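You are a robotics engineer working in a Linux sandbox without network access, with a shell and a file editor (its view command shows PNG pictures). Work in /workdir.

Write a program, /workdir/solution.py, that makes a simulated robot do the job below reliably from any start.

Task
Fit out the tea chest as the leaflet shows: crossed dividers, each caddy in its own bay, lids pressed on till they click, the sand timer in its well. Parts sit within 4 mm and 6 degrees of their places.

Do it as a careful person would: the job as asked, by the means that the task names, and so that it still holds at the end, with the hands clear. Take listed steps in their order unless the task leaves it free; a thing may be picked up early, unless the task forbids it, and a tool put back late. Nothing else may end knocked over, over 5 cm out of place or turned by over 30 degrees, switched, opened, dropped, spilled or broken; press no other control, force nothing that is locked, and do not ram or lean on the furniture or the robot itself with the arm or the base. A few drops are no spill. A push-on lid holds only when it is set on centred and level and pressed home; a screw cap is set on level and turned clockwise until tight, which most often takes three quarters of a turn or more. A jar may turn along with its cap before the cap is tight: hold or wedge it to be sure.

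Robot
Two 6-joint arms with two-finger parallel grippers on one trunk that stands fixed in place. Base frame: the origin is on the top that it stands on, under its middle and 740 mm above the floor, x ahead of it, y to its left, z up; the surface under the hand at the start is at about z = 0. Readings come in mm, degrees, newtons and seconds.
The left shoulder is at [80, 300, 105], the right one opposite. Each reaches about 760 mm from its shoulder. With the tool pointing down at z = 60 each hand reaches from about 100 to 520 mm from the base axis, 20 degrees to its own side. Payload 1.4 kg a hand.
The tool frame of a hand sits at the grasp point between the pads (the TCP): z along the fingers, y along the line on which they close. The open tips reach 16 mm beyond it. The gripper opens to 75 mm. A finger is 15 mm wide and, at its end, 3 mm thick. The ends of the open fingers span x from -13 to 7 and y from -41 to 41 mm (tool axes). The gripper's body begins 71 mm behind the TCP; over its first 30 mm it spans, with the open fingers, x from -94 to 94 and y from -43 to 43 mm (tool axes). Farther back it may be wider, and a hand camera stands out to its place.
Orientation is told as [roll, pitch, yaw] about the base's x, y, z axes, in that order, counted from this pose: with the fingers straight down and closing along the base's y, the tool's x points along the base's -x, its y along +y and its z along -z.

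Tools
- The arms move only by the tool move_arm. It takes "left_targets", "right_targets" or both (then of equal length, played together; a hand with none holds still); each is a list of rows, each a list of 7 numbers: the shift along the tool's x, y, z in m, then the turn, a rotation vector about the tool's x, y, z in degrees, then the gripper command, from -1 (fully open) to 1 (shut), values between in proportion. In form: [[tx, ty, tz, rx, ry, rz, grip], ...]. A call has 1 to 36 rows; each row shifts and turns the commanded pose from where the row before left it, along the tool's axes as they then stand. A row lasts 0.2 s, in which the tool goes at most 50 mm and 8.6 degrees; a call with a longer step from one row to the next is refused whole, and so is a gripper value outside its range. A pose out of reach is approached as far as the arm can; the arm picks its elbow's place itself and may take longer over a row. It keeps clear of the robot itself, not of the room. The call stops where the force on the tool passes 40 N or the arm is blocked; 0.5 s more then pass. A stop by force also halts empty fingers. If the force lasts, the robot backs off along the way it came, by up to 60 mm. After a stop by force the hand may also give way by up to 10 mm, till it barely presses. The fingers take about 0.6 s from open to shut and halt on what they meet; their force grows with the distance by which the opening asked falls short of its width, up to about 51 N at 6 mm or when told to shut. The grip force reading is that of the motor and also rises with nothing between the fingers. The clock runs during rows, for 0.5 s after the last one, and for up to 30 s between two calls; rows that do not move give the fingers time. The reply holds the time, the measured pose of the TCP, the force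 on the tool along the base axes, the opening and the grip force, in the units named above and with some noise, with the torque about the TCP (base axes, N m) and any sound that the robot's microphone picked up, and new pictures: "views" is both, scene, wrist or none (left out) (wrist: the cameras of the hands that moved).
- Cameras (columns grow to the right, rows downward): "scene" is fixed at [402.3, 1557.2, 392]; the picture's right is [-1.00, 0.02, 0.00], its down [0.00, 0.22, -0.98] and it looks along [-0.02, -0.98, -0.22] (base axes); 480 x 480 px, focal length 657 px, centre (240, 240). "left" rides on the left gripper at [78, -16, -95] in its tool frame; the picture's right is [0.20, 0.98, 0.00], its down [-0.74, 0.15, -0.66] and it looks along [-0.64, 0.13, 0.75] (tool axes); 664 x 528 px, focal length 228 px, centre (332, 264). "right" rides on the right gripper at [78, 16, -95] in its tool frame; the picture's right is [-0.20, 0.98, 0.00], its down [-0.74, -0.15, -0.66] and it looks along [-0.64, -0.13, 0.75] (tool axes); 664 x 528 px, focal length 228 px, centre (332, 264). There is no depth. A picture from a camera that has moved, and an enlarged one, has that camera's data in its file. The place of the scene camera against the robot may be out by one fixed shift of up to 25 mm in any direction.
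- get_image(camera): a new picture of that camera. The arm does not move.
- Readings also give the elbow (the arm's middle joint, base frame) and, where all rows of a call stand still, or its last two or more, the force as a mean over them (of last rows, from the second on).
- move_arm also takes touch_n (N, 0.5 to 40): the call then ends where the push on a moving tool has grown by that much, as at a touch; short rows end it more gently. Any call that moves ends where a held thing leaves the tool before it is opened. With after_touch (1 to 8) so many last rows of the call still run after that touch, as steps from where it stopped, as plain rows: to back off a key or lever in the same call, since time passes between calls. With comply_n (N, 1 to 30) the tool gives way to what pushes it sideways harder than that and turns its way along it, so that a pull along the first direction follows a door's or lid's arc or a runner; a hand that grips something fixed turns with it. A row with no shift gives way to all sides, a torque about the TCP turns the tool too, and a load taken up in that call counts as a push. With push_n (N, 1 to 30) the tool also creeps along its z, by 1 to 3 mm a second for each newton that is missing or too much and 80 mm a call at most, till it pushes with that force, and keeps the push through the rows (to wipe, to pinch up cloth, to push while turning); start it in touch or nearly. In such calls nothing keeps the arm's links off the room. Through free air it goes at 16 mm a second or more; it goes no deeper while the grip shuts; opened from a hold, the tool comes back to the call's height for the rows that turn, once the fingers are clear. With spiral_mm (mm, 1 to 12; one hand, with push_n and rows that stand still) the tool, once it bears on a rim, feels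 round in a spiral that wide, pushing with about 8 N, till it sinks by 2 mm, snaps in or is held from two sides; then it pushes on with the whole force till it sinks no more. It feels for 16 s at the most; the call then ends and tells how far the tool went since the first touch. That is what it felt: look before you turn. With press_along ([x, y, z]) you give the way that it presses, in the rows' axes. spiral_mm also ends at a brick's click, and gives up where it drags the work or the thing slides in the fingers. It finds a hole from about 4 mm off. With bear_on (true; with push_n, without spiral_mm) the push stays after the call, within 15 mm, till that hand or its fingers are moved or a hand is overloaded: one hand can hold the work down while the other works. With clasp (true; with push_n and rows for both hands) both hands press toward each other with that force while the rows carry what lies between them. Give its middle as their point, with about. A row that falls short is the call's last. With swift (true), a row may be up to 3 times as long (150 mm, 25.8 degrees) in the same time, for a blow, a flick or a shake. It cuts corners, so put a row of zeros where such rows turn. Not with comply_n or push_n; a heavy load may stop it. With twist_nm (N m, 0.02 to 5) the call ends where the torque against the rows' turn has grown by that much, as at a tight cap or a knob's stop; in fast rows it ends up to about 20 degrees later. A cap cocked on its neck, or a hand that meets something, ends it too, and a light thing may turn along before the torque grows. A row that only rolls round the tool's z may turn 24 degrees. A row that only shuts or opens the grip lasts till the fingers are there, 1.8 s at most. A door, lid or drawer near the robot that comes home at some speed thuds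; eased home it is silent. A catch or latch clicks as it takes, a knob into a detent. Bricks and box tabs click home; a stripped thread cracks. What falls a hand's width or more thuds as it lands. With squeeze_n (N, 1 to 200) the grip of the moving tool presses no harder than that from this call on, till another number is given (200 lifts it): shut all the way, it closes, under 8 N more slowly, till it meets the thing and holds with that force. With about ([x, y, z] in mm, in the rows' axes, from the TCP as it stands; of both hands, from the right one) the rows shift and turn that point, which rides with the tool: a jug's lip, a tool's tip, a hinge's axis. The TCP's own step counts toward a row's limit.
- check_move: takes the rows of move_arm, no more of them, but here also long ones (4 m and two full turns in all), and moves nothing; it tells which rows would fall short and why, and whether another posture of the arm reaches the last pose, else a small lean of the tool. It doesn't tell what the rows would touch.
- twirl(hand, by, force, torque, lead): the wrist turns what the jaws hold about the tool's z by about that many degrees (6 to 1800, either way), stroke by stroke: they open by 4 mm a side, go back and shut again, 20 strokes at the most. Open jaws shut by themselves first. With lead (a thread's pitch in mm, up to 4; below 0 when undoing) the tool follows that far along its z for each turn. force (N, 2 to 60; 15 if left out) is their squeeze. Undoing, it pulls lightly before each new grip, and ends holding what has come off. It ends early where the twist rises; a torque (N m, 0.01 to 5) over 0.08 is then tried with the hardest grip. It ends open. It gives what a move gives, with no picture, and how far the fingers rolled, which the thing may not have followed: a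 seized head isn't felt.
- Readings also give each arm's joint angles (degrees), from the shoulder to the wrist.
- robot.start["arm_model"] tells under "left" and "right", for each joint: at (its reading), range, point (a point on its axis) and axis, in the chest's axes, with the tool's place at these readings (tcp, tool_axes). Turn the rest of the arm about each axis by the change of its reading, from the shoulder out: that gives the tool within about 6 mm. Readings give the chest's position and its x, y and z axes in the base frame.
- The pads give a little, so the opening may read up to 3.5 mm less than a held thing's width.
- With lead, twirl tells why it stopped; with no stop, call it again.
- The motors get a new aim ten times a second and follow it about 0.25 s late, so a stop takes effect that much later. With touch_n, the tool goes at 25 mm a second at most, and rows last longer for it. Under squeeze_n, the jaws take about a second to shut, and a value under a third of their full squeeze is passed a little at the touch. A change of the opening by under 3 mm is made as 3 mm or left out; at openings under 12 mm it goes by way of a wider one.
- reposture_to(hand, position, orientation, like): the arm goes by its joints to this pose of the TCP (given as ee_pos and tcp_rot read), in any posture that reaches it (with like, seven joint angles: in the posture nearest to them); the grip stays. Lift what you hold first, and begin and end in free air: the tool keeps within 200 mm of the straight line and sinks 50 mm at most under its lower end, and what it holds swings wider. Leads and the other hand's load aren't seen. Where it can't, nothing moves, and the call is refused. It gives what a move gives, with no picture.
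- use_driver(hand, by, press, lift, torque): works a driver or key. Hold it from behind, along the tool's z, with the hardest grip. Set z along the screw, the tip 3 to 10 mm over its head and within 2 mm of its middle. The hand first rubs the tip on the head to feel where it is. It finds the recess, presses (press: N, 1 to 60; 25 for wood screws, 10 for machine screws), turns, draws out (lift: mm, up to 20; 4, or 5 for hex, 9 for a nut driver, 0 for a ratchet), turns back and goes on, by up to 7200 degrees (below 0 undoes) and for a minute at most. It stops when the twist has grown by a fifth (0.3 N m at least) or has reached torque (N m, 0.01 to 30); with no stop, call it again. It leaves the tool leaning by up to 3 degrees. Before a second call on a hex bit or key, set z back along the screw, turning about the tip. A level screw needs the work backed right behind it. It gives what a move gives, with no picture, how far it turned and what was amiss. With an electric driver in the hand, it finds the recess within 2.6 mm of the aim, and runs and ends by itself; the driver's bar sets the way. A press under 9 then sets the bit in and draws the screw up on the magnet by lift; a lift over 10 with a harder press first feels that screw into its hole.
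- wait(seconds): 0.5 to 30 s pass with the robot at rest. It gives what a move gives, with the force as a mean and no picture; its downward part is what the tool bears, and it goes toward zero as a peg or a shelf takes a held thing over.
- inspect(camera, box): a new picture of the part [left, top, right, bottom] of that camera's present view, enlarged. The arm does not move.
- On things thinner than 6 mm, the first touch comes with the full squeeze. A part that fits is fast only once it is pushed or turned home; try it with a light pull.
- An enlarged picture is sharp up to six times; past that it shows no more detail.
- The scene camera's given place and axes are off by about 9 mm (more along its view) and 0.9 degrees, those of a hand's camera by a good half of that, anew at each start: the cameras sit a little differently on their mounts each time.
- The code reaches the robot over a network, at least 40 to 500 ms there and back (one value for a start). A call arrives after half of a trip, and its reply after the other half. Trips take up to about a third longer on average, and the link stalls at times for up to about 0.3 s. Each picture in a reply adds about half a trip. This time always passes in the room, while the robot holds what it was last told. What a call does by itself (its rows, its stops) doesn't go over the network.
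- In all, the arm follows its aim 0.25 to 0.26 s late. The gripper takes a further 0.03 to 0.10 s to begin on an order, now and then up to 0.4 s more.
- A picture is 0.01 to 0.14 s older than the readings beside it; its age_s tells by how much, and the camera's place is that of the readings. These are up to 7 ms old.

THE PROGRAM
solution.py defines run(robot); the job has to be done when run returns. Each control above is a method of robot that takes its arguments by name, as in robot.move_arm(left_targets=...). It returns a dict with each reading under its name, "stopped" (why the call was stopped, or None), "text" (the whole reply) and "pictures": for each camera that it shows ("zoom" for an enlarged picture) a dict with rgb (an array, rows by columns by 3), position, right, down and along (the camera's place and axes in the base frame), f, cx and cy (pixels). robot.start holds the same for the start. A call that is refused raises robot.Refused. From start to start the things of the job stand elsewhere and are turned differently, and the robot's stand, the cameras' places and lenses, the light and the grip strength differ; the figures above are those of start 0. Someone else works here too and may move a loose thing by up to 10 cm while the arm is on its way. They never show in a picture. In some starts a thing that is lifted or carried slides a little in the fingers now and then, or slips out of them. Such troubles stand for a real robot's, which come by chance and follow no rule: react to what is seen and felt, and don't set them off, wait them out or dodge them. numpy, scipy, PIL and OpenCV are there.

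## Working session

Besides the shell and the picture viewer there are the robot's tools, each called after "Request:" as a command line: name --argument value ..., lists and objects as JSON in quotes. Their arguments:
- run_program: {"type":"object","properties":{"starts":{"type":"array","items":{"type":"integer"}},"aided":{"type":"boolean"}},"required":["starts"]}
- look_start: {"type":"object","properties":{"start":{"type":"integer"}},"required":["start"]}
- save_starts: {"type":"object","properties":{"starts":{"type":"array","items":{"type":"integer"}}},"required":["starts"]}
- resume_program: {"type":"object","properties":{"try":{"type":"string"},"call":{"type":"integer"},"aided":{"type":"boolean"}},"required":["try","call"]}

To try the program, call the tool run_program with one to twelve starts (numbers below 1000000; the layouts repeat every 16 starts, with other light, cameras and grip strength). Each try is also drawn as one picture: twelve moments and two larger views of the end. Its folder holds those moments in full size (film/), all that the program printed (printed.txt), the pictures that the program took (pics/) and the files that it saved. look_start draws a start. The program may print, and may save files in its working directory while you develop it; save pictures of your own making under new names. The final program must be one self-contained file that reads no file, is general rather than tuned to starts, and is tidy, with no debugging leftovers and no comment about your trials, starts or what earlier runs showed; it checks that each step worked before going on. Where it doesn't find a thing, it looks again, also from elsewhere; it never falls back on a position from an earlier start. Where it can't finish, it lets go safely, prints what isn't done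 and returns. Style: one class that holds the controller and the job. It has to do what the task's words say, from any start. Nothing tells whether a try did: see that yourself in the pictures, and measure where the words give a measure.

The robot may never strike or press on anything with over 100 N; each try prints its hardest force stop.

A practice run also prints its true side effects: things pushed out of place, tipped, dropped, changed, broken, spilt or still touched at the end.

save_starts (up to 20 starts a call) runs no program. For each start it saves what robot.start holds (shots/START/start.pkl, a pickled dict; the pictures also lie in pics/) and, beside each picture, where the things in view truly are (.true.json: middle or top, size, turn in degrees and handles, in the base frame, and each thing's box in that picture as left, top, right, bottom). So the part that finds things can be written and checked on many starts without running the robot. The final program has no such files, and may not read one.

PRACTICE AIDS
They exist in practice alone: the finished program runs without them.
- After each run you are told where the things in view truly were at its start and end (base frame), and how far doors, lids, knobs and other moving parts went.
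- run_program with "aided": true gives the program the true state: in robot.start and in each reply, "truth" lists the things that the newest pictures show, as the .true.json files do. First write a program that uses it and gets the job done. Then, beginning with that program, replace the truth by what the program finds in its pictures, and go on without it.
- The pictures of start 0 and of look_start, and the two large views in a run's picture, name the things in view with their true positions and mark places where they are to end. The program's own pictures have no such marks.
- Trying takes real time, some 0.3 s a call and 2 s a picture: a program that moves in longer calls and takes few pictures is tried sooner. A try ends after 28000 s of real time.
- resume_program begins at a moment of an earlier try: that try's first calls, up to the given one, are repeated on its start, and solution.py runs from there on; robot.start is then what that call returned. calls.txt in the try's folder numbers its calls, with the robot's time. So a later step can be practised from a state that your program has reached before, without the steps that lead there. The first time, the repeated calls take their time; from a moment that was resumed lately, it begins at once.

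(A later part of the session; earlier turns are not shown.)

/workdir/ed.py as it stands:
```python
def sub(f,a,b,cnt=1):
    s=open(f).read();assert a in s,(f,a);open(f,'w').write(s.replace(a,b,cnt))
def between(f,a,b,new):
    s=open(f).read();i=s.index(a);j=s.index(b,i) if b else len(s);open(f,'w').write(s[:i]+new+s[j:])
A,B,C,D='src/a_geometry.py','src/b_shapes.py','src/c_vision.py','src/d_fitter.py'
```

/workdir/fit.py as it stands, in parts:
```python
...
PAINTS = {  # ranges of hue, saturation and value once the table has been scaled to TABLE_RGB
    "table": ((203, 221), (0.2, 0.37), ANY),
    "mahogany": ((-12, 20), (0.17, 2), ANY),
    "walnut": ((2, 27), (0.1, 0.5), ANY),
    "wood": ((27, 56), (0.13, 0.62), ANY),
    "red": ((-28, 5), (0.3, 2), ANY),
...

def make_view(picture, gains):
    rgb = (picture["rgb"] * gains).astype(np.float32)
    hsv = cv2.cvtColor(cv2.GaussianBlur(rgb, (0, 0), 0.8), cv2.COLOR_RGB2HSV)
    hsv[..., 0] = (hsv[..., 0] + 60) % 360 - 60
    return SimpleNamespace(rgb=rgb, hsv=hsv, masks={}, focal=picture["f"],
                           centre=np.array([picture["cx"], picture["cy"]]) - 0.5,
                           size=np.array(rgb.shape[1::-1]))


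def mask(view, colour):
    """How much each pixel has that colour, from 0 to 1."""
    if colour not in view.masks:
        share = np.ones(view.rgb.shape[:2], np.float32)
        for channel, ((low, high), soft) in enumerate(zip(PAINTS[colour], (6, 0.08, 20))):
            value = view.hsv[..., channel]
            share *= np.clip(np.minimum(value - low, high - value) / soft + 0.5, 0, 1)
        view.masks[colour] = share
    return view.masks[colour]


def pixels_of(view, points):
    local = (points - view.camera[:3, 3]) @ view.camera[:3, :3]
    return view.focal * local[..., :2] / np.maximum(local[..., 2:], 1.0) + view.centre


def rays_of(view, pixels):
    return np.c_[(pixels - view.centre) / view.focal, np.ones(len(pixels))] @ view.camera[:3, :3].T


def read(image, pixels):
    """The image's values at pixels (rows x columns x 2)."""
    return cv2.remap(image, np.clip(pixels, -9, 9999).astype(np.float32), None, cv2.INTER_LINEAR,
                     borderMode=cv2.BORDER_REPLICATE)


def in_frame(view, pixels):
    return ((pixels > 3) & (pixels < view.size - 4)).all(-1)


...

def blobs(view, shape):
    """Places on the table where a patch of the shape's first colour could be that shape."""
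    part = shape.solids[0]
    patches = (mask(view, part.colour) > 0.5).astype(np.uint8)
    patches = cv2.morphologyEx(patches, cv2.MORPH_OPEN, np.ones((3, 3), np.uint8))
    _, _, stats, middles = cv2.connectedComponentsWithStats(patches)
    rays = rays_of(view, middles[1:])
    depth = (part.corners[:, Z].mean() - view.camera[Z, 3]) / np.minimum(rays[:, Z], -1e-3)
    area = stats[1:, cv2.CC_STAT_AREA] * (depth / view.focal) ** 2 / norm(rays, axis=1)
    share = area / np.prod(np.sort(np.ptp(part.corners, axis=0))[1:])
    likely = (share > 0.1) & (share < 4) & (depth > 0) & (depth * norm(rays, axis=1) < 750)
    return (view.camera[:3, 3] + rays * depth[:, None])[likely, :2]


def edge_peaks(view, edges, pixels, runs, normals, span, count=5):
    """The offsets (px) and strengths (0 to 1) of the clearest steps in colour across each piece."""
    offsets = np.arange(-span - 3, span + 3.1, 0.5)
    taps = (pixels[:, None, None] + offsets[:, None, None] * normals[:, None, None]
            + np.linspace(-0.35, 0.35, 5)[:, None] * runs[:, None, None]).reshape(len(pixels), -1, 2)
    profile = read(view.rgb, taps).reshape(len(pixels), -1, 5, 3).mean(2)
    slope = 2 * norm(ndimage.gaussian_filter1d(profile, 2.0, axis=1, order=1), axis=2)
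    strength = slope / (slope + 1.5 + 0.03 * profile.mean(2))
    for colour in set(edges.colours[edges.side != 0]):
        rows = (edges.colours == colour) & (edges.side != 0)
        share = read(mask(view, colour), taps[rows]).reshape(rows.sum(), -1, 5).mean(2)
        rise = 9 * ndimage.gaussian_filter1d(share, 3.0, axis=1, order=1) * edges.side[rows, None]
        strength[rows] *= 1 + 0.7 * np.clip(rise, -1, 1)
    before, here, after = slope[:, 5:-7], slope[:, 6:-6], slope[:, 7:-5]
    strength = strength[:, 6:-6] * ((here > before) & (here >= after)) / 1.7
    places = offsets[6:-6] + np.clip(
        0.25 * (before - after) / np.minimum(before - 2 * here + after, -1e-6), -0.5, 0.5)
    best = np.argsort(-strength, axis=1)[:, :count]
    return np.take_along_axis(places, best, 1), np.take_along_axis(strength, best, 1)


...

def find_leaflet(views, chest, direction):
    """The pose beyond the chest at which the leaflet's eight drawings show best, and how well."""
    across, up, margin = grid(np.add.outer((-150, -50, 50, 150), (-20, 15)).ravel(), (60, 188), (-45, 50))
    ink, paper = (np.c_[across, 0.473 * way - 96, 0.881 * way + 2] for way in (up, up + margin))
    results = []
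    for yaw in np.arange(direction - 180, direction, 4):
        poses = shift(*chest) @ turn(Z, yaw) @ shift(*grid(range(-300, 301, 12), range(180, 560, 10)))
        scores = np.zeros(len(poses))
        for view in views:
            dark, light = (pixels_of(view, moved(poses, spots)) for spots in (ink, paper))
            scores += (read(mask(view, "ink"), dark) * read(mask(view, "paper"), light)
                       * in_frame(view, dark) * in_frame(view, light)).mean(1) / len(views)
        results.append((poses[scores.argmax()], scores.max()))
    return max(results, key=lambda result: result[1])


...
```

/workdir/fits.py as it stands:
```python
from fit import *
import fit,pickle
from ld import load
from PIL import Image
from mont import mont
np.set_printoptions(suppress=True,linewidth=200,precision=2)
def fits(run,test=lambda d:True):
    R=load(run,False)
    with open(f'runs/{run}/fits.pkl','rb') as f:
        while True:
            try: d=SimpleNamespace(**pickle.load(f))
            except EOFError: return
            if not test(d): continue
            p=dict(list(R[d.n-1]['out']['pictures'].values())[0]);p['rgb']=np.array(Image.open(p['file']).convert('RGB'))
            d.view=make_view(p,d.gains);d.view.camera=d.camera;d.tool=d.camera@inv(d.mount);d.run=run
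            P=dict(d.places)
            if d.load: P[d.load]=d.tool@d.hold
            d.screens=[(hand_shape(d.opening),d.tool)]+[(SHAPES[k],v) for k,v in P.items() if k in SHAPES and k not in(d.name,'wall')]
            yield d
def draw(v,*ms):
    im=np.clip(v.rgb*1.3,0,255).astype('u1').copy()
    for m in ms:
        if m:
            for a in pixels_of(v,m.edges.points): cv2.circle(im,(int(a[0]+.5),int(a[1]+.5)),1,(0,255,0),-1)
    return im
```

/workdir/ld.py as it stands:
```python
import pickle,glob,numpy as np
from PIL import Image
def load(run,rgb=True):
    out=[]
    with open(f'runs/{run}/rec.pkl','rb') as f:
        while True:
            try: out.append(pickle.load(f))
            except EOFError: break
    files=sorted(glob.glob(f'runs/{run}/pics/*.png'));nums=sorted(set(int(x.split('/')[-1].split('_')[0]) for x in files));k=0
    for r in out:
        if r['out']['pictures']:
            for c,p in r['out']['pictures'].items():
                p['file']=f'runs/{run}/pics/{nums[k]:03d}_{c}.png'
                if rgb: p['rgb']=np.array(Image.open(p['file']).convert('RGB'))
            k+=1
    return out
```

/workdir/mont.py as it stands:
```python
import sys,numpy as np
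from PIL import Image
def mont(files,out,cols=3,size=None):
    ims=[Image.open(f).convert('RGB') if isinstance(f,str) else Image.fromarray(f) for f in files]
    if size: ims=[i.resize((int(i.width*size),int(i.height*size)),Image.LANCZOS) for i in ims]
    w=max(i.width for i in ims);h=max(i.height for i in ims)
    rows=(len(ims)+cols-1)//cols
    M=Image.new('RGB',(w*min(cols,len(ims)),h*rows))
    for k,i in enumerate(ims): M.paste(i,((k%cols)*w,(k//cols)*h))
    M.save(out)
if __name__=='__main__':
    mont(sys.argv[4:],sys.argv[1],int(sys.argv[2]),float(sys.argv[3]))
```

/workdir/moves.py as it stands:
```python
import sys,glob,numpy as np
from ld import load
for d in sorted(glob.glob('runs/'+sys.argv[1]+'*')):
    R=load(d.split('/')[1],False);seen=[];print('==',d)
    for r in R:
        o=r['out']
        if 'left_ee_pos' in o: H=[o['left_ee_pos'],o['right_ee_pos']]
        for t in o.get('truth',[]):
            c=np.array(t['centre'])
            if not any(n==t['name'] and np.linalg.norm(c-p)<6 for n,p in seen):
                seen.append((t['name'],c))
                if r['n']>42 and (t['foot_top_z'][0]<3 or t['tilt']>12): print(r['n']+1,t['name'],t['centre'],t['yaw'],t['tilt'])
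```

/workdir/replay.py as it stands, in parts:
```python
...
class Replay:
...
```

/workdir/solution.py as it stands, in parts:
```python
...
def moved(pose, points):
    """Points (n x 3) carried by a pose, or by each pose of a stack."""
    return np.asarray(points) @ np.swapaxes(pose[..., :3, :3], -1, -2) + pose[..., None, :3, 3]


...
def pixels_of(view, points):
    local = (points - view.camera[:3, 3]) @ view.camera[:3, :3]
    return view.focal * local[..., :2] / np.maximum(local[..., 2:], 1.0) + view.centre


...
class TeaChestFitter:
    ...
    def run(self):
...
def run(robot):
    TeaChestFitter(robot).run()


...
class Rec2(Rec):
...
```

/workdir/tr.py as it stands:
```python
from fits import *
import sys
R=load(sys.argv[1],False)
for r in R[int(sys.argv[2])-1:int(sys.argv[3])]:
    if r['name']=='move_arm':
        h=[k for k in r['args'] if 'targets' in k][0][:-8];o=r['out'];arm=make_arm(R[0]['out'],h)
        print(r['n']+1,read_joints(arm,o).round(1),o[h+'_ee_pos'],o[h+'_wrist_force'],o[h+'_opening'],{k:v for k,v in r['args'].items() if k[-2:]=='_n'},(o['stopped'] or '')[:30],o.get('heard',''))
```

Request:
run_program --starts '[161,162,163,164,165,167,169,170,171,172,173,174]' --aided true

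```text
start 161: the program did not end by itself; ended at 90 s after 42 calls; force stops 0; side effects: none; picture: runs/027_start161/film.png
truly, at the start (base frame, mm): tea chest middle [265.0, 173.0, 26.0], turned -53.0 degrees; pale divider middle [476.0, 281.0, 30.0], turned -46.0 degrees; dark divider middle [439.0, 245.0, 30.0], turned -46.0 degrees; tea caddy middle [87.0, -155.0, 37.0], turned -102.0 degrees; tea caddy middle [360.0, 330.0, 37.0], turned -59.0 degrees; tea caddy middle [229.0, 1.0, 37.0], turned -47.0 degrees; tea caddy middle [325.0, -128.0, 37.0], turned -127.0 degrees; sand timer middle [118.0, 153.0, 39.0], turned 44.0 degrees; caddy lid middle [504.0, 453.0, 14.0], turned 75.0 degrees; caddy lid middle [749.0, 372.0, 14.0], turned 128.0 degrees; caddy lid middle [471.0, 127.0, 14.0], turned 131.0 degrees; caddy lid middle [623.0, 265.0, 14.0], turned 24.0 degrees; divider stand middle [457.0, 263.0, 10.0], turned -136.0 degrees; leaflet middle [603.0, -39.0, 133.0], turned -134.0 degrees
truly, at the end (base frame, mm): tea chest middle [265.0, 173.0, 26.0], turned -53.0 degrees; pale divider middle [476.0, 281.0, 30.0], turned -46.0 degrees; dark divider middle [439.0, 245.0, 30.0], turned -46.0 degrees; tea caddy middle [87.0, -155.0, 37.0], turned -102.0 degrees; tea caddy middle [360.0, 330.0, 37.0], turned -59.0 degrees; tea caddy middle [229.0, 1.0, 37.0], turned -47.0 degrees; tea caddy middle [325.0, -128.0, 37.0], turned -127.0 degrees; sand timer middle [118.0, 153.0, 39.0], turned 44.0 degrees; caddy lid middle [504.0, 453.0, 14.0], turned 75.0 degrees; caddy lid middle [749.0, 372.0, 14.0], turned 128.0 degrees; caddy lid middle [471.0, 127.0, 14.0], turned 131.0 degrees; caddy lid middle [623.0, 265.0,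 14.0], turned 24.0 degrees; divider stand middle [457.0, 263.0, 10.0], turned -136.0 degrees

start 162: the program ran to its end; ended at 865 s after 545 calls; force stops 0; side effects: none; picture: runs/027_start162/film.png
truly, at the start (base frame, mm): tea chest middle [384.0, 153.0, 26.0], turned 18.0 degrees; pale divider middle [510.0, 378.0, 30.0], turned -70.0 degrees; dark divider middle [461.0, 361.0, 30.0], turned -70.0 degrees; tea caddy middle [146.0, 263.0, 37.0], turned 138.0 degrees; tea caddy middle [276.0, -57.0, 37.0], turned 78.0 degrees; tea caddy middle [214.0, 80.0, 37.0], turned 104.0 degrees; tea caddy middle [103.0, -118.0, 37.0], turned -171.0 degrees; sand timer middle [197.0, 196.0, 39.0], turned -73.0 degrees; caddy lid middle [783.0, 395.0, 14.0], turned 69.0 degrees; caddy lid middle [768.0, 506.0, 14.0], turned 175.0 degrees; caddy lid middle [568.0, 237.0, 14.0], turned -130.0 degrees; caddy lid middle [643.0, 538.0, 14.0], turned 165.0 degrees; divider stand middle [485.0, 370.0, 10.0], turned -160.0 degrees; leaflet middle [548.0, -22.0, 133.0], turned -140.0 degrees
truly, at the end (base frame, mm): tea chest middle [385.0, 153.0, 26.0], turned 18.0 degrees; pale divider middle [363.0, 147.0, 31.0], turned 18.0 degrees; dark divider middle [364.0, 146.0, 31.0], turned -72.0 degrees; tea caddy middle [328.0, 165.0, 46.0], turned 19.0 degrees; tea caddy middle [381.0, 185.0, 46.0], turned 17.0 degrees; tea caddy middle [346.0, 108.0, 46.0], turned 15.0 degrees; tea caddy middle [401.0, 127.0, 46.0], turned 18.0 degrees; sand timer middle [448.0, 175.0, 48.0], turned -77.0 degrees; caddy lid middle [381.0, 185.0, 90.0], turned 11.0 degrees; caddy lid middle [401.0, 127.0, 90.0], turned 132.0 degrees; caddy lid middle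 [328.0, 165.0, 90.0], turned -159.0 degrees; caddy lid middle [346.0, 108.0, 90.0], turned 110.0 degrees; divider stand middle [486.0, 370.0, 10.0], turned -160.0 degrees

start 163: the program ran to its end; ended at 720 s after 462 calls; force stops 0; side effects: none; picture: runs/027_start163/film.png
truly, at the start (base frame, mm): tea chest middle [389.0, -246.0, 26.0], turned 74.0 degrees; pale divider middle [400.0, -24.0, 30.0], turned 29.0 degrees; dark divider middle [425.0, -69.0, 30.0], turned 29.0 degrees; tea caddy middle [509.0, -650.0, 37.0], turned -153.0 degrees; tea caddy middle [224.0, -337.0, 37.0], turned -111.0 degrees; tea caddy middle [152.0, -429.0, 37.0], turned 26.0 degrees; tea caddy middle [448.0, -568.0, 37.0], turned -155.0 degrees; sand timer middle [362.0, -445.0, 39.0], turned -25.0 degrees; caddy lid middle [155.0, 15.0, 14.0], turned 93.0 degrees; caddy lid middle [531.0, 1.0, 14.0], turned 128.0 degrees; caddy lid middle [209.0, 140.0, 14.0], turned -143.0 degrees; caddy lid middle [470.0, 183.0, 14.0], turned -44.0 degrees; leaflet middle [647.0, -279.0, 133.0], turned -91.0 degrees; divider stand middle [412.0, -46.0, 10.0], turned -61.0 degrees
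truly, at the end (base frame, mm): tea chest middle [390.0, -246.0, 26.0], turned 74.0 degrees; pale divider middle [383.0, -268.0, 31.0], turned 74.0 degrees; dark divider middle [383.0, -268.0, 31.0], turned -16.0 degrees; tea caddy middle [346.0, -289.0, 46.0], turned 75.0 degrees; tea caddy middle [365.0, -231.0, 46.0], turned 71.0 degrees; tea caddy middle [405.0, -305.0, 46.0], turned 75.0 degrees; tea caddy middle [421.0, -249.0, 46.0], turned 74.0 degrees; sand timer middle [408.0, -182.0, 48.0], turned 15.0 degrees; caddy lid middle [346.0, -289.0, 90.0], turned 17.0 degrees; caddy lid middle [365.0, -231.0, 90.0], turned 111.0 degrees; caddy lid middle [405.0, -305.0, 90.0], turned 145.0 degrees; caddy lid middle [421.0, -249.0, 90.0], turned -79.0 degrees; divider stand middle [414.0, -50.0, 10.0], turned -60.0 degrees; leaflet middle [647.0, -279.0, 133.0], turned -91.0 degrees

start 164: the program ran to its end; ended at 803 s after 453 calls; force stops 0; side effects: none; picture: runs/027_start164/film.png
truly, at the start (base frame, mm): tea chest middle [343.0, 177.0, 26.0], turned -111.0 degrees; pale divider middle [513.0, 361.0, 30.0], turned -77.0 degrees; dark divider middle [462.0, 350.0, 30.0], turned -77.0 degrees; tea caddy middle [22.0, 153.0, 37.0], turned -99.0 degrees; tea caddy middle [110.0, 129.0, 37.0], turned -145.0 degrees; tea caddy middle [189.0, 254.0, 37.0], turned 154.0 degrees; tea caddy middle [122.0, 26.0, 37.0], turned -38.0 degrees; sand timer middle [208.0, 6.0, 39.0], turned -143.0 degrees; caddy lid middle [523.0, 608.0, 14.0], turned -165.0 degrees; caddy lid middle [258.0, 354.0, 14.0], turned -111.0 degrees; caddy lid middle [663.0, 383.0, 14.0], turned -153.0 degrees; caddy lid middle [265.0, 480.0, 14.0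], turned -146.0 degrees; divider stand middle [488.0, 356.0, 10.0], turned -167.0 degrees; leaflet middle [531.0, 18.0, 133.0], turned -141.0 degrees
truly, at the end (base frame, mm): tea chest middle [344.0, 177.0, 26.0], turned -111.0 degrees; pale divider middle [352.0, 199.0, 31.0], turned -111.0 degrees; dark divider middle [351.0, 198.0, 31.0], turned -22.0 degrees; tea caddy middle [389.0, 216.0, 46.0], turned -111.0 degrees; tea caddy middle [369.0, 160.0, 46.0], turned -113.0 degrees; tea caddy middle [336.0, 236.0, 46.0], turned -109.0 degrees; tea caddy middle [314.0, 184.0, 46.0], turned -113.0 degrees; sand timer middle [318.0, 116.0, 48.0], turned -117.0 degrees; caddy lid middle [336.0, 236.0, 90.0], turned 140.0 degrees; caddy lid middle [389.0, 216.0, 90.0], turned -162.0 degrees; caddy lid middle [314.0, 184.0, 90.0], turned 161.0 degrees; caddy lid middle [369.0, 160.0, 90.0], turned 135.0 degrees; divider stand middle [488.0, 355.0, 10.0], turned -168.0 degrees; leaflet middle [531.0, 18.0, 133.0], turned -141.0 degrees

start 165: the program ran to its end; ended at 780 s after 374 calls; force stops 0; side effects: none; picture: runs/027_start165/film.png
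truly, at the start (base frame, mm): tea chest middle [375.0, 97.0, 26.0], turned 26.0 degrees; pale divider middle [401.0, 356.0, 30.0], turned -48.0 degrees; dark divider middle [363.0, 321.0, 30.0], turned -48.0 degrees; tea caddy middle [386.0, -151.0, 37.0], turned 131.0 degrees; tea caddy middle [264.0, 209.0, 37.0], turned 49.0 degrees; tea caddy middle [207.0, 19.0, 37.0], turned 49.0 degrees; tea caddy middle [128.0, 82.0, 37.0], turned 118.0 degrees; sand timer middle [137.0, -206.0, 39.0], turned -72.0 degrees; caddy lid middle [586.0, 418.0, 14.0], turned -76.0 degrees; caddy lid middle [653.0, 551.0, 14.0], turned 124.0 degrees; caddy lid middle [473.0, 238.0, 14.0], turned 14.0 degrees; caddy lid middle [323.0, 444.0, 14.0], turned -176.0 degrees; divider stand middle [382.0, 338.0, 10.0], turned -138.0 degrees; leaflet middle [626.0, -31.0, 133.0], turned -134.0 degrees
truly, at the end (base frame, mm): tea chest middle [376.0, 97.0, 26.0], turned 26.0 degrees; pale divider middle [355.0, 87.0, 31.0], turned 26.0 degrees; dark divider middle [355.0, 87.0, 31.0], turned -64.0 degrees; tea caddy middle [386.0, -151.0, 37.0], turned 131.0 degrees; tea caddy middle [356.0, 233.0, 25.0], turned -125.0 degrees; tea caddy middle [149.0, -29.0, 37.0], turned 50.0 degrees; tea caddy middle [394.0, 73.0, 46.0], turned 31.0 degrees; sand timer middle [137.0, -206.0, 39.0], turned -72.0 degrees; caddy lid middle [586.0, 418.0, 14.0], turned -76.0 degrees; caddy lid middle [653.0, 551.0, 14.0], turned 124.0 degrees; caddy lid middle [473.0, 238.0, 14.0], turned 14.0 degrees; caddy lid middle [323.0, 444.0, 14.0], turned -176.0 degrees
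Stopped: row 1 steps farther than a row can; nothing moved. Not fitted: red caddy, green caddy, blue caddy, lid 1, lid 2, lid 3, lid 4, sand timer

start 167: the program did not end by itself; ended at 70 s after 40 calls; force stops 0; side effects: none; picture: runs/027_start167/film.png
truly, at the start (base frame, mm): tea chest middle [435.0, 125.0, 26.0], turned 147.0 degrees; pale divider middle [429.0, 422.0, 30.0], turned -9.0 degrees; dark divider middle [421.0, 371.0, 30.0], turned -9.0 degrees; tea caddy middle [144.0, -54.0, 37.0], turned -109.0 degrees; tea caddy middle [226.0, -18.0, 37.0], turned 139.0 degrees; tea caddy middle [190.0, 140.0, 37.0], turned 74.0 degrees; tea caddy middle [255.0, 64.0, 37.0], turned 117.0 degrees; sand timer middle [304.0, 16.0, 39.0], turned -23.0 degrees; caddy lid middle [788.0, 294.0, 14.0], turned 116.0 degrees; caddy lid middle [762.0, 392.0, 14.0], turned 73.0 degrees; caddy lid middle [515.0, 506.0, 14.0], turned 25.0 degrees; caddy lid middle [646.0, 458.0, 14.0], turned 45.0 degrees; divider stand middle [425.0, 397.0, 10.0], turned -99.0 degrees; leaflet middle [651.0, -8.0, 133.0], turned -135.0 degrees
truly, at the end (base frame, mm): tea chest middle [435.0, 125.0, 26.0], turned 147.0 degrees; pale divider middle [429.0, 422.0, 30.0], turned -9.0 degrees; dark divider middle [421.0, 371.0, 30.0], turned -9.0 degrees; tea caddy middle [144.0, -54.0, 37.0], turned -109.0 degrees; tea caddy middle [226.0, -18.0, 37.0], turned 139.0 degrees; tea caddy middle [190.0, 140.0, 37.0], turned 74.0 degrees; tea caddy middle [255.0, 64.0, 37.0], turned 117.0 degrees; sand timer middle [304.0, 16.0, 39.0], turned -23.0 degrees; caddy lid middle [788.0, 294.0, 14.0], turned 116.0 degrees; caddy lid middle [762.0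, 392.0, 14.0], turned 73.0 degrees; caddy lid middle [515.0, 506.0, 14.0], turned 25.0 degrees; caddy lid middle [646.0, 458.0, 14.0], turned 45.0 degrees

start 169: the program did not end by itself; ended at 89 s after 48 calls; force stops 0; side effects: none; picture: runs/027_start169/film.png
truly, at the start (base frame, mm): tea chest middle [261.0, 338.0, 26.0], turned -60.0 degrees; pale divider middle [454.0, 265.0, 30.0], turned -39.0 degrees; dark divider middle [421.0, 224.0, 30.0], turned -39.0 degrees; tea caddy middle [149.0, 174.0, 37.0], turned -89.0 degrees; tea caddy middle [382.0, 77.0, 37.0], turned -4.0 degrees; tea caddy middle [134.0, 65.0, 37.0], turned 116.0 degrees; tea caddy middle [117.0, -68.0, 37.0], turned 145.0 degrees; sand timer middle [286.0, 101.0, 39.0], turned 20.0 degrees; caddy lid middle [510.0, 371.0, 14.0], turned 31.0 degrees; caddy lid middle [420.0, 440.0, 14.0], turned -81.0 degrees; caddy lid middle [639.0, 591.0, 14.0], turned -117.0 degrees; caddy lid middle [700.0, 402.0, 14.0], turned 76.0 degrees; divider stand middle [437.0, 244.0, 10.0], turned -129.0 degrees; leaflet middle [507.0, -40.0, 133.0], turned -139.0 degrees
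truly, at the end (base frame, mm): tea chest middle [261.0, 338.0, 26.0], turned -60.0 degrees; pale divider middle [454.0, 265.0, 30.0], turned -39.0 degrees; dark divider middle [421.0, 224.0, 30.0], turned -39.0 degrees; tea caddy middle [149.0, 174.0, 37.0], turned -89.0 degrees; tea caddy middle [382.0, 77.0, 37.0], turned -4.0 degrees; tea caddy middle [134.0, 65.0, 37.0], turned 116.0 degrees; tea caddy middle [117.0, -68.0, 37.0], turned 145.0 degrees; sand timer middle [286.0, 101.0, 39.0], turned 20.0 degrees; caddy lid middle [510.0, 371.0, 14.0], turned 31.0 degrees; caddy lid middle [420.0, 440.0, 14.0], turned -81.0 degrees; caddy lid middle [639.0, 591.0, 14.0], turned -117.0 degrees; caddy lid middle [700.0, 402.0, 14.0], turned 76.0 degrees; divider stand middle [437.0, 244.0, 10.0], turned -129.0 degrees; leaflet middle [507.0, -40.0, 133.0], turned -139.0 degrees

start 170: the program ran to its end; ended at 634 s after 408 calls; force stops 0; side effects: none; picture: runs/027_start170/film.png
truly, at the start (base frame, mm): tea chest middle [272.0, -340.0, 26.0], turned 105.0 degrees; pale divider middle [203.0, -53.0, 30.0], turned 31.0 degrees; dark divider middle [230.0, -98.0, 30.0], turned 31.0 degrees; tea caddy middle [444.0, -237.0, 37.0], turned -126.0 degrees; tea caddy middle [357.0, -110.0, 37.0], turned 136.0 degrees; tea caddy middle [391.0, -496.0, 37.0], turned -83.0 degrees; tea caddy middle [522.0, -403.0, 37.0], turned 20.0 degrees; sand timer middle [483.0, -181.0, 39.0], turned 156.0 degrees; caddy lid middle [80.0, -92.0, 14.0], turned 16.0 degrees; caddy lid middle [245.0, 110.0, 14.0], turned 105.0 degrees; caddy lid middle [-1.0, 156.0, 14.0], turned 153.0 degrees; caddy lid middle [316.0, -11.0, 14.0], turned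 -59.0 degrees; leaflet middle [622.0, -73.0, 133.0], turned -43.0 degrees; divider stand middle [216.0, -75.0, 10.0], turned -59.0 degrees
truly, at the end (base frame, mm): tea chest middle [272.0, -340.0, 26.0], turned 105.0 degrees; pale divider middle [277.0, -361.0, 31.0], turned -75.0 degrees; dark divider middle [277.0, -361.0, 31.0], turned 15.0 degrees; tea caddy middle [256.0, -398.0, 46.0], turned 106.0 degrees; tea caddy middle [240.0, -341.0, 46.0], turned 103.0 degrees; tea caddy middle [314.0, -383.0, 46.0], turned 104.0 degrees; tea caddy middle [298.0, -325.0, 46.0], turned 103.0 degrees; sand timer middle [254.0, -275.0, 48.0], turned 110.0 degrees; caddy lid middle [256.0, -398.0, 90.0], turned -82.0 degrees; caddy lid middle [314.0, -383.0, 90.0], turned 26.0 degrees; caddy lid middle [298.0, -325.0, 90.0], turned 25.0 degrees; caddy lid middle [240.0, -341.0, 90.0], turned -120.0 degrees; divider stand middle [216.0, -75.0, 10.0], turned -59.0 degrees

start 171: the program ran to its end; ended at 756 s after 517 calls; force stops 0; side effects: none; picture: runs/027_start171/film.png
truly, at the start (base frame, mm): tea chest middle [378.0, 146.0, 26.0], turned -41.0 degrees; pale divider middle [408.0, 411.0, 30.0], turned -29.0 degrees; dark divider middle [383.0, 365.0, 30.0], turned -29.0 degrees; tea caddy middle [329.0, -18.0, 37.0], turned 42.0 degrees; tea caddy middle [241.0, 55.0, 37.0], turned 33.0 degrees; tea caddy middle [257.0, 303.0, 37.0], turned 86.0 degrees; tea caddy middle [159.0, -7.0, 37.0], turned -75.0 degrees; sand timer middle [119.0, 166.0, 39.0], turned -125.0 degrees; caddy lid middle [778.0, 351.0, 14.0], turned -19.0 degrees; caddy lid middle [567.0, 313.0, 14.0], turned 87.0 degrees; caddy lid middle [592.0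, 578.0, 14.0], turned 123.0 degrees; caddy lid middle [672.0, 515.0, 14.0], turned 39.0 degrees; divider stand middle [396.0, 388.0, 10.0], turned -119.0 degrees; leaflet middle [538.0, -46.0, 133.0], turned -135.0 degrees
truly, at the end (base frame, mm): tea chest middle [378.0, 145.0, 26.0], turned -41.0 degrees; pale divider middle [361.0, 161.0, 31.0], turned -41.0 degrees; dark divider middle [360.0, 160.0, 31.0], turned 49.0 degrees; tea caddy middle [358.0, 202.0, 46.0], turned -40.0 degrees; tea caddy middle [401.0, 163.0, 46.0], turned -42.0 degrees; tea caddy middle [319.0, 159.0, 46.0], turned -42.0 degrees; tea caddy middle [364.0, 117.0, 46.0], turned -42.0 degrees; sand timer middle [429.0, 100.0, 48.0], turned -129.0 degrees; caddy lid middle [401.0, 163.0, 90.0], turned -29.0 degrees; caddy lid middle [358.0, 202.0, 90.0], turned 75.0 degrees; caddy lid middle [319.0, 159.0, 90.0], turned 75.0 degrees; caddy lid middle [364.0, 117.0, 90.0], turned -19.0 degrees; divider stand middle [396.0, 388.0, 10.0], turned -119.0 degrees; leaflet middle [538.0, -46.0, 133.0], turned -135.0 degrees

start 172: the program ran to its end; ended at 228 s after 98 calls; force stops 0; side effects: none; picture: runs/027_start172/film.png
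truly, at the start (base frame, mm): tea chest middle [365.0, -134.0, 26.0], turned 87.0 degrees; pale divider middle [236.0, 44.0, 30.0], turned 41.0 degrees; dark divider middle [270.0, 6.0, 30.0], turned 41.0 degrees; tea caddy middle [514.0, -248.0, 37.0], turned -13.0 degrees; tea caddy middle [586.0, -436.0, 37.0], turned -115.0 degrees; tea caddy middle [342.0, -433.0, 37.0], turned 99.0 degrees; tea caddy middle [629.0, -267.0, 37.0], turned 57.0 degrees; sand timer middle [468.0, -360.0, 39.0], turned -147.0 degrees; caddy lid middle [285.0, 145.0, 14.0], turned 140.0 degrees; caddy lid middle [86.0, 102.0, 14.0], turned -69.0 degrees; caddy lid middle [-14.0, 141.0, 14.0], turned -2.0 degrees; caddy lid middle [32.0, -149.0, 14.0], turned 36.0 degrees; divider stand middle [253.0, 25.0, 10.0], turned -49.0 degrees; leaflet middle [638.0, -36.0, 133.0], turned -47.0 degrees
truly, at the end (base frame, mm): tea chest middle [365.0, -134.0, 26.0], turned 87.0 degrees; pale divider middle [236.0, 44.0, 30.0], turned 41.0 degrees; dark divider middle [270.0, 6.0, 30.0], turned 41.0 degrees; tea caddy middle [514.0, -248.0, 37.0], turned -13.0 degrees; tea caddy middle [586.0, -436.0, 37.0], turned -115.0 degrees; tea caddy middle [342.0, -433.0, 37.0], turned 99.0 degrees; tea caddy middle [629.0, -267.0, 37.0], turned 57.0 degrees; sand timer middle [468.0, -360.0, 39.0], turned -147.0 degrees; caddy lid middle [285.0, 145.0, 14.0], turned 140.0 degrees; caddy lid middle [86.0, 102.0, 14.0], turned -69.0 degrees; caddy lid middle [-14.0, 141.0, 14.0], turned -2.0 degrees; caddy lid middle [32.0, -149.0, 14.0], turned 36.0 degrees; divider stand middle [253.0, 25.0, 10.0], turned -49.0 degrees
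Stopped: not found: lid 4. Not fitted: pale divider, dark divider, red caddy, green caddy, blue caddy, yellow caddy, lid 1, lid 2, lid 3, lid 4, sand timer

start 173: the program did not end by itself; ended at 106 s after 50 calls; force stops 0; side effects: none; picture: runs/027_start173/film.png
truly, at the start (base frame, mm): tea chest middle [350.0, -206.0, 26.0], turned 178.0 degrees; pale divider middle [315.0, -5.0, 30.0], turned 4.0 degrees; dark divider middle [318.0, -56.0, 30.0], turned 4.0 degrees; tea caddy middle [339.0, -488.0, 37.0], turned 75.0 degrees; tea caddy middle [300.0, -344.0, 37.0], turned 172.0 degrees; tea caddy middle [545.0, -589.0, 37.0], turned 6.0 degrees; sand timer middle [428.0, -416.0, 39.0], turned -26.0 degrees; caddy lid middle [220.0, 159.0, 14.0], turned -90.0 degrees; caddy lid middle [327.0, 169.0, 14.0], turned 3.0 degrees; caddy lid middle [494.0, -68.0, 14.0], turned -147.0 degrees; caddy lid middle [170.0, -40.0, 14.0], turned -148.0 degrees; leaflet middle [660.0, -312.0, 133.0], turned -93.0 degrees; divider stand middle [316.0, -30.0, 10.0], turned -86.0 degrees
truly, at the end (base frame, mm): tea chest middle [350.0, -206.0, 26.0], turned 178.0 degrees; pale divider middle [315.0, -5.0, 30.0], turned 4.0 degrees; dark divider middle [318.0, -56.0, 30.0], turned 4.0 degrees; tea caddy middle [214.0, -494.0, 37.0], turned 49.0 degrees; tea caddy middle [339.0, -488.0, 37.0], turned 75.0 degrees; tea caddy middle [300.0, -344.0, 37.0], turned 172.0 degrees; tea caddy middle [545.0, -589.0, 37.0], turned 6.0 degrees; sand timer middle [428.0, -416.0, 39.0], turned -26.0 degrees; caddy lid middle [220.0, 159.0, 14.0], turned -90.0 degrees; caddy lid middle [327.0, 169.0, 14.0], turned 3.0 degrees; caddy lid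 middle [494.0, -68.0, 14.0], turned -147.0 degrees; caddy lid middle [170.0, -40.0, 14.0], turned -148.0 degrees; leaflet middle [660.0, -312.0, 133.0], turned -93.0 degrees; divider stand middle [316.0, -30.0, 10.0], turned -86.0 degrees

start 174: the program did not end by itself; ended at 72 s after 42 calls; force stops 0; side effects: none; picture: runs/027_start174/film.png
truly, at the start (base frame, mm): tea chest middle [298.0, 200.0, 26.0], turned -42.0 degrees; pale divider middle [565.0, 281.0, 30.0], turned -53.0 degrees; dark divider middle [523.0, 250.0, 30.0], turned -53.0 degrees; tea caddy middle [162.0, -193.0, 37.0], turned -131.0 degrees; tea caddy middle [97.0, 69.0, 37.0], turned 137.0 degrees; tea caddy middle [363.0, 26.0, 37.0], turned 120.0 degrees; tea caddy middle [166.0, -36.0, 37.0], turned 32.0 degrees; sand timer middle [333.0, -48.0, 39.0], turned -172.0 degrees; caddy lid middle [756.0, 216.0, 14.0], turned 35.0 degrees; caddy lid middle [659.0, 454.0, 14.0], turned 60.0 degrees; caddy lid middle [536.0, 409.0, 14.0], turned -156.0 degrees; caddy lid middle [386.0, 364.0, 14.0], turned -85.0 degrees; divider stand middle [544.0, 265.0, 10.0], turned -143.0 degrees; leaflet middle [601.0, -19.0, 133.0], turned -130.0 degrees
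truly, at the end (base frame, mm): tea chest middle [298.0, 200.0, 26.0], turned -42.0 degrees; pale divider middle [565.0, 281.0, 30.0], turned -53.0 degrees; dark divider middle [523.0, 250.0, 30.0], turned -53.0 degrees; tea caddy middle [162.0, -193.0, 37.0], turned -131.0 degrees; tea caddy middle [97.0, 69.0, 37.0], turned 137.0 degrees; tea caddy middle [363.0, 26.0, 37.0], turned 120.0 degrees; tea caddy middle [166.0, -36.0, 37.0], turned 32.0 degrees; sand timer middle [333.0, -48.0, 39.0], turned -172.0 degrees; caddy lid middle [756.0, 216.0, 14.0], turned 35.0 degrees; caddy lid middle [659.0, 454.0, 14.0], turned 60.0 degrees; caddy lid middle [536.0, 409.0, 14.0], turned -156.0 degrees; caddy lid middle [386.0, 364.0, 14.0], turned -85.0 degrees
```

```bash
cd /workdir && free -m; cat /sys/fs/cgroup/memory.max /sys/fs/cgroup/memory.events /sys/fs/cgroup/memory.peak 2>/dev/null; dmesg 2>/dev/null | grep -i -E "oom|killed" | tail -5 | cut -c1-200; for s in 161 167; do cat runs/027_start$s/printed.txt; tail -2 runs/027_start$s/log.txt; done; ./lg 027 'TROUBLE|CRASH|REPLY' 150 | grep -v "robot's body"; python moves.py 027_start165
```

```text
               total        used        free      shared  buff/cache   available
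Mem:            3984         380        3262          13         573        3604
Swap:              0           0           0
[43 17s] examine green caddy 0.89 0.44 1.00 [ 0.4  1.7 -1.3 59. ]
[43 17s] find blue caddy 3 | b0.56 q0.76 c0.84 [-2.4 -2.2 -1.4 47. ]
[41 12s] examine red caddy 0.93 0.49 1.00 [  2.3  -4.7   0.3 109. ]
[41 13s] find green caddy 4 | b0.40 q0.80 c0.51 [   3.5   -5.2   -1.9 -139. ] | b0.05 q0.44 c0.20 [  -5.9  -27.9   -0.6 -139. ]
== runs/027_start161
== runs/027_start162
[288 44s] TROUBLE Missing('the lid 1 is not where it was')
== runs/027_start163
== runs/027_start164
== runs/027_start165
[126 36s] TROUBLE Missing('the blue caddy is not where it was')
[188 42s] REPLY stopped in row 7 (left hand): the held thing left the tool; the commanded pose is now the measured one {}
[189 42s] TROUBLE Missing('the green caddy is not where it was')
[239 50s] TROUBLE Setback('not found: green caddy')
[283 58s] TROUBLE Setback('not found: green caddy')
[327 67s] TROUBLE Setback('not found: green caddy')
[370 75s] TROUBLE Setback('not found: green caddy')
[371 75s] REPLY None {'left hand out of reach, approached as far as the arm can': 'row 2 (row 2: joint 4 at its end (1 is at the shoulder); short by 2
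[374 75s] REPLY None {'left hand out of reach, approached as far as the arm can': 'row 1 (row 1: joint 4 at its end (1 is at the shoulder); short by 2
== runs/027_start167
== runs/027_start169
== runs/027_start170
== runs/027_start171
== runs/027_start172
== runs/027_start173
== runs/027_start174
== runs/027_start165
123 tea caddy [162.0, -18.0, 37.0] 50.0 0
124 tea caddy [149.0, -29.0, 37.0] 50.0 0
188 tea caddy [362.0, 242.0, 25.0] -125.0 90
189 tea caddy [356.0, 233.0, 25.0] -125.0 90
```

```bash
cd /workdir && grep -E "lid|REPLY" runs/027_start172/log.txt | cut -c1-150 | sed 's/approached as far as the arm can//' | head -30; python tr.py 027_start165 369 374; python tr.py 027_start165 186 188; cat replay.py
```

```text
[51 30s] find lid 1 16 | b0.61 q0.80 c0.89 [ -4.4   2.3  -1.5 -36. ] | b0.02 q0.51 c0.14 [ 526.4 -250.1   -0.3  -36. ]
[53 30s] examine lid 1 0.86 0.96 1.00 [ -1.6  -1.   -0.9 -36. ]
[53 31s] find lid 2 13 | b0.49 q0.92 c0.72 [-1.3  2.8 -1.  69. ] | b0.02 q0.51 c0.14 [ 526.4 -250.1   -0.3  -36. ]
[54 31s] REPLY None {'right hand out of reach, ': "row 2 (row 2: the arm would meet the robot's body; short by 8.0 mm 
[55 31s] examine lid 2 0.47 0.47 0.93 [-0.1  4.2 -0.4 69. ]
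[56 32s] REPLY None {'right hand out of reach, ': "row 2 (row 2: the arm would meet the robot's body; short by 10.0 mm
[57 32s] examine lid 2 0.48 0.47 0.93 [-1.   2.7  0.7 69. ]
[58 32s] REPLY None {'right hand out of reach, ': "row 2 (row 2: the arm would meet the robot's body; short by 5.0 mm 
[59 33s] examine lid 2 0.90 0.97 0.42 [   3.1    4.    -0.  -140. ]
[59 33s] find lid 3 10 | b0.49 q0.92 c0.72 [-1.3  2.8 -1.  69. ] | b0.02 q0.51 c0.14 [ 526.4 -250.1   -0.3  -36. ]
[60 33s] REPLY None {'right hand out of reach, ': "row 9 (row 9: the arm would meet the robot's body; short by 25.0 mm
[61 34s] examine lid 3 0.75 0.74 1.00 [-2.5  2.3 -1.2  2. ]
[61 34s] find lid 4 9 | b0.49 q0.92 c0.72 [-1.3  2.8 -1.  69. ] | b0.02 q0.51 c0.14 [ 526.4 -250.1   -0.3  -36. ]
[63 34s] find lid 4 1 | b0.59 q0.78 c0.83 [-3.3  0.8 -0.7 69. ]
[69 35s] find lid 4 1 | b0.53 q0.68 c0.86 [-1.7 -0.8 -0.7 69. ]
[73 36s] find lid 4 1 | b0.51 q0.91 c0.71 [ 0.7  0.9  0.  69. ]
[84 38s] find lid 4 1 | b0.52 q0.70 c0.81 [-1.6  1.3 -1.3 69. ]
[92 39s] find lid 4 1 | b0.58 q0.86 c0.74 [-1.5  4.7 -1.3 69. ]
369 [155.6 -13.3  56.3 212.6   8.9 -79.2] [162.7, 178.5, 532.7] [0.5, 1.3, 1.4] 75.1 {}  
371 [154.8 -14.8  59.8 204.8   8.8 -79.1] [154.8, 180.1, 503.8] [-0.5, 0.4, 0.9] 75.1 {}  
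373 [147.4 -15.6  61.5 202.7   2.7 -77.1] [152.1, 180.9, 495.3] [-1.4, -0.3, 1.6] 75.1 {}  
374 [150.  -16.3  63.2 201.1   4.7 -77.7] [151.7, 181.9, 490.0] [-0.7, -0.8, -0.7] 75.1 {}  
186 [-24.2 -16.1 126.   54.1   2.4  14.2] [261.8, 205.3, 88.8] [0.9, -0.3, -1.6] 49.0 {}  
188 [-24.  -14.8 103.8  74.3   2.4  13.9] [263.9, 205.5, 181.7] [0.2, 0.4, 0.5] 23.8 {} stopped in row 7 (left hand):  
import sys,os,numpy as np
from PIL import Image
from ld import load
class Replay:
    Refused=KeyError
    def __init__(s,run): s.R=load(run,False);s.i=0;s.start=s.get()
    def get(s):
        o=dict(s.R[s.i]['out']);s.i+=1
        o['pictures']={c:dict(p,rgb=np.array(Image.open('/workdir/'+p['file']).convert('RGB'))) for c,p in o['pictures'].items()};return o
    def __getattr__(s,name):
        def f(**k):
            if s.i>=len(s.R) or s.R[s.i]['name']!=name: raise SystemExit(f'diverged at {s.i}')
            return s.get()
        return f
if __name__=='__main__':
    import solution
    r=Replay(sys.argv[1]);os.makedirs('rp',exist_ok=True);os.chdir('rp');os.system('rm -f *.jpg');solution.run(r)
```

```bash
cd /workdir && python - <<'E'
from ld import load
from mont import mont
import numpy as np
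from PIL import Image
R=load('027_start165',False);ims=[]
for r in R[188:330]:
    for c,p in r['out']['pictures'].items():
        v=np.array([356,233,25.])-p['position'];z=v@p['along'];x=p['cx']+p['f']*(v@p['right'])/z;y=p['cy']+p['f']*(v@p['down'])/z
        h=p['f']*90/z
        if z>0 and 40<x<620 and 40<y<480 and np.linalg.norm(v)<480: ims.append((np.linalg.norm(v),np.array(Image.open(p['file']).convert('RGB').crop((x-h,y-h,x+h,y+h)).resize((300,300),Image.BICUBIC))))
ims=[i for _,i in sorted(ims,key=lambda a:a[0])][:6]
R=load('027_start172',False)
for n in(55,57): ims.append(np.array(Image.open(R[n-1]['out']['pictures']['zoom']['file']).convert('RGB').resize((300,300))))
mont(ims,'v/a.png',4,1)
E
```

```text
(no output)
```

View /workdir/v/a.png

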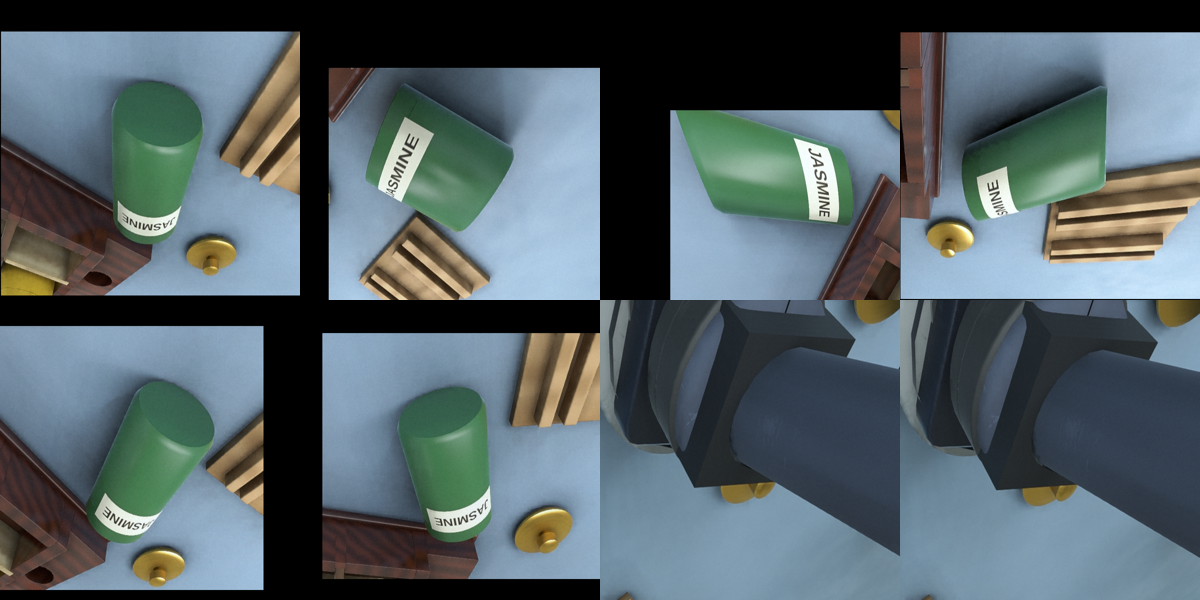

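```bash
cd /workdir && cat > t2.py <<'E'
import solution as S,os,tracemalloc,resource
from solution import *
from replay import Replay
from mont import mont
r=Replay('027_start172');os.makedirs('rp',exist_ok=True);os.chdir('rp');V=[]
class D2(Dev):
    def look(s,p=None):
        v=super().look(p)
        if s.robot.n>=53 and 'robot' in s.places:
            c=pixels_of(v,np.array([[0,0,60.]]))[0]
            if (c>0).all() and (c<(664,400)).all() and len(V)<4:
                im=np.clip(v.rgb*1.8,0,255).astype('u1').copy()
                for part in s.shapes['robot'].solids[:2]:
                    for t in ConvexHull(part.corners).simplices:
                        for a,b in((0,1),(1,2),(0,2)):
                            P=np.linspace(part.corners[t[a]],part.corners[t[b]],60);P=P[moved(inv(v.camera),P)[:,2]>20]
                            for q in pixels_of(v,P): cv2.circle(im,(int(q[0]),int(q[1])),0,(0,255,0),-1)
                V.append(im);print(s.robot.n,v.camera[:3,3])
        return v
try: D2(Rec2(r)).run()
except SystemExit as e: print(e)
print(resource.getrusage(0).ru_maxrss/1000)
mont(V,'../v/a.png',2,0.8)
E
python t2.py
```

```text
55 [ -73.89 -118.54  219.97]
57 [ -73.79 -118.85  219.68]
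73 [  64.43 -224.32  255.81]
92 [ 181.47 -211.69  343.91]
Stopped: not found: lid 4. Not fitted: pale divider, dark divider, red caddy, green caddy, blue caddy, yellow caddy, lid 1, lid 2, lid 3, lid 4, sand timer
793.416
```

View /workdir/v/a.png

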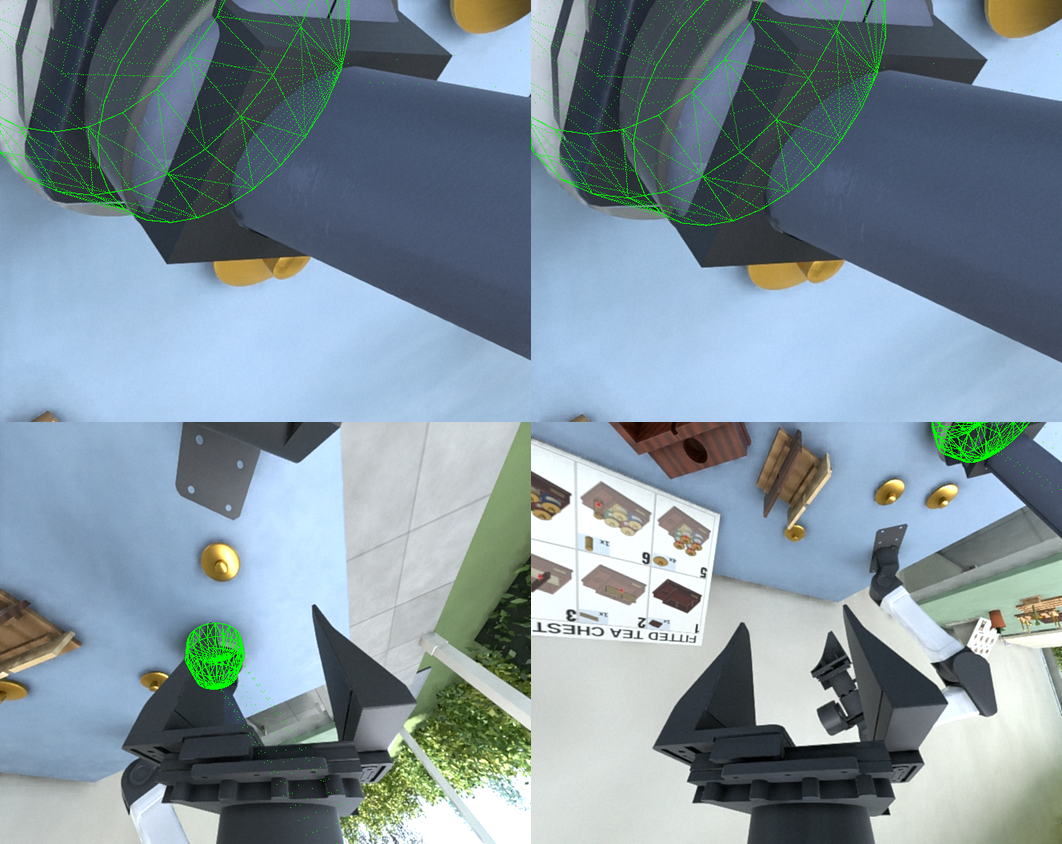

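```bash
cd /workdir && python - <<'E'
from ed import *
# memory
between(C,'def make_view(','def pixels_of(','''def make_view(picture, gains):
    rgb = (picture["rgb"] * gains).astype(np.float32)
    hsv = cv2.cvtColor(cv2.GaussianBlur(rgb, (0, 0), 0.8), cv2.COLOR_RGB2HSV)
    hsv[..., 0] = (hsv[..., 0] + 60) % 360 - 60
    return SimpleNamespace(rgb=rgb.astype(np.float16), hsv=hsv.astype(np.float16), masks={}, focal=picture["f"],
                           centre=np.array([picture["cx"], picture["cy"]]) - 0.5, size=np.array(rgb.shape[1::-1]))


def mask(view, colour):
    """How much each pixel has that colour, from 0 to 255."""
    if colour not in view.masks:
        share = np.ones(view.rgb.shape[:2], np.float32)
        for channel, ((low, high), soft) in enumerate(zip(PAINTS[colour], (6, 0.08, 20))):
            value = view.hsv[..., channel].astype(np.float32)
            share *= np.clip(np.minimum(value - low, high - value) / soft + 0.5, 0, 1)
        view.masks[colour] = (255 * share).astype(np.uint8)
    return view.masks[colour]


''')
sub(C,'''    return cv2.remap(image, np.clip(pixels, -9, 9999).astype(np.float32), None, cv2.INTER_LINEAR,
                     borderMode=cv2.BORDER_REPLICATE)
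''','''    return cv2.remap(image.astype(np.float32), np.clip(pixels, -9, 9999).astype(np.float32), None,
                     cv2.INTER_LINEAR, borderMode=cv2.BORDER_REPLICATE)


def painted(view, colour, pixels):
    """How much these pixels have that colour, from 0 to 1."""
    return read(mask(view, colour), pixels) / 255
''')
import re
s=open(C).read();i=s.index('def in_frame');s=s[:i]+re.sub(r'read\(mask\(view, ([^)]+)\), ',r'painted(view, \1, ',s[i:]);s=s.replace('\n\n\n\n\ndef find_leaflet','\n\n\ndef find_leaflet');open(C,'w').write(s)
between(C,'def blobs(','def edge_peaks(','''def blobs(view, shape, level=0.0):
    """Places at that height where a patch of the shape's first colour could be that shape."""
    part = shape.solids[0]
    patches = (mask(view, part.colour) > 127).astype(np.uint8)
    patches = cv2.morphologyEx(patches, cv2.MORPH_OPEN, np.ones((3, 3), np.uint8))
    _, _, stats, middles = cv2.connectedComponentsWithStats(patches)
    rays = rays_of(view, middles[1:])
    depth = (level + part.corners[:, Z].mean() - view.camera[Z, 3]) / np.minimum(rays[:, Z], -1e-3)
    area = stats[1:, cv2.CC_STAT_AREA] * (depth / view.focal) ** 2 / norm(rays, axis=1)
    share = area / np.prod(np.sort(np.ptp(part.corners, axis=0))[1:])
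    likely = (share > 0.1) & (share < 4) & (depth > 0) & (depth * norm(rays, axis=1) < 750)
    return (view.camera[:3, 3] + rays * depth[:, None])[likely, :2]


''')
E
grep -n "blobs\|guesses\|vacant\|upright(" src/d_fitter.py
```

```text
146:def upright(pose):
378:        found.pose = upright(found.pose @ shift(z=shape.height)) @ shift(z=-shape.height)
404:    def guesses(self, view, name, spot, depths=(0,)):
417:    def vacant(self, spot):
424:        spots = [(view, spot) for view in views for spot in blobs(view, shape) if self.vacant(spot)
432:                            for pose in self.guesses(view, name, spot)]
439:        return [upright(found.pose) for found in sorted(results, key=lambda found: -found.belief)
440:                if found.belief > 0.08 and self.vacant(found.pose[:2, 3])]
465:                     for guess in [pose, *self.guesses(view, name, pose[:2, 3])]), key=lambda found: found.merit)
523:            for spot in blobs(view, self.shapes["chest"]):
524:                for pose in self.guesses(view, "chest", spot, depths=(-0.15, 0, 0.15)):
557:        chest = shift(z=-newest.pose[Z, 3]) @ upright(newest.pose)
805:        self.places[name] = upright(self.tool() @ self.hold)
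```

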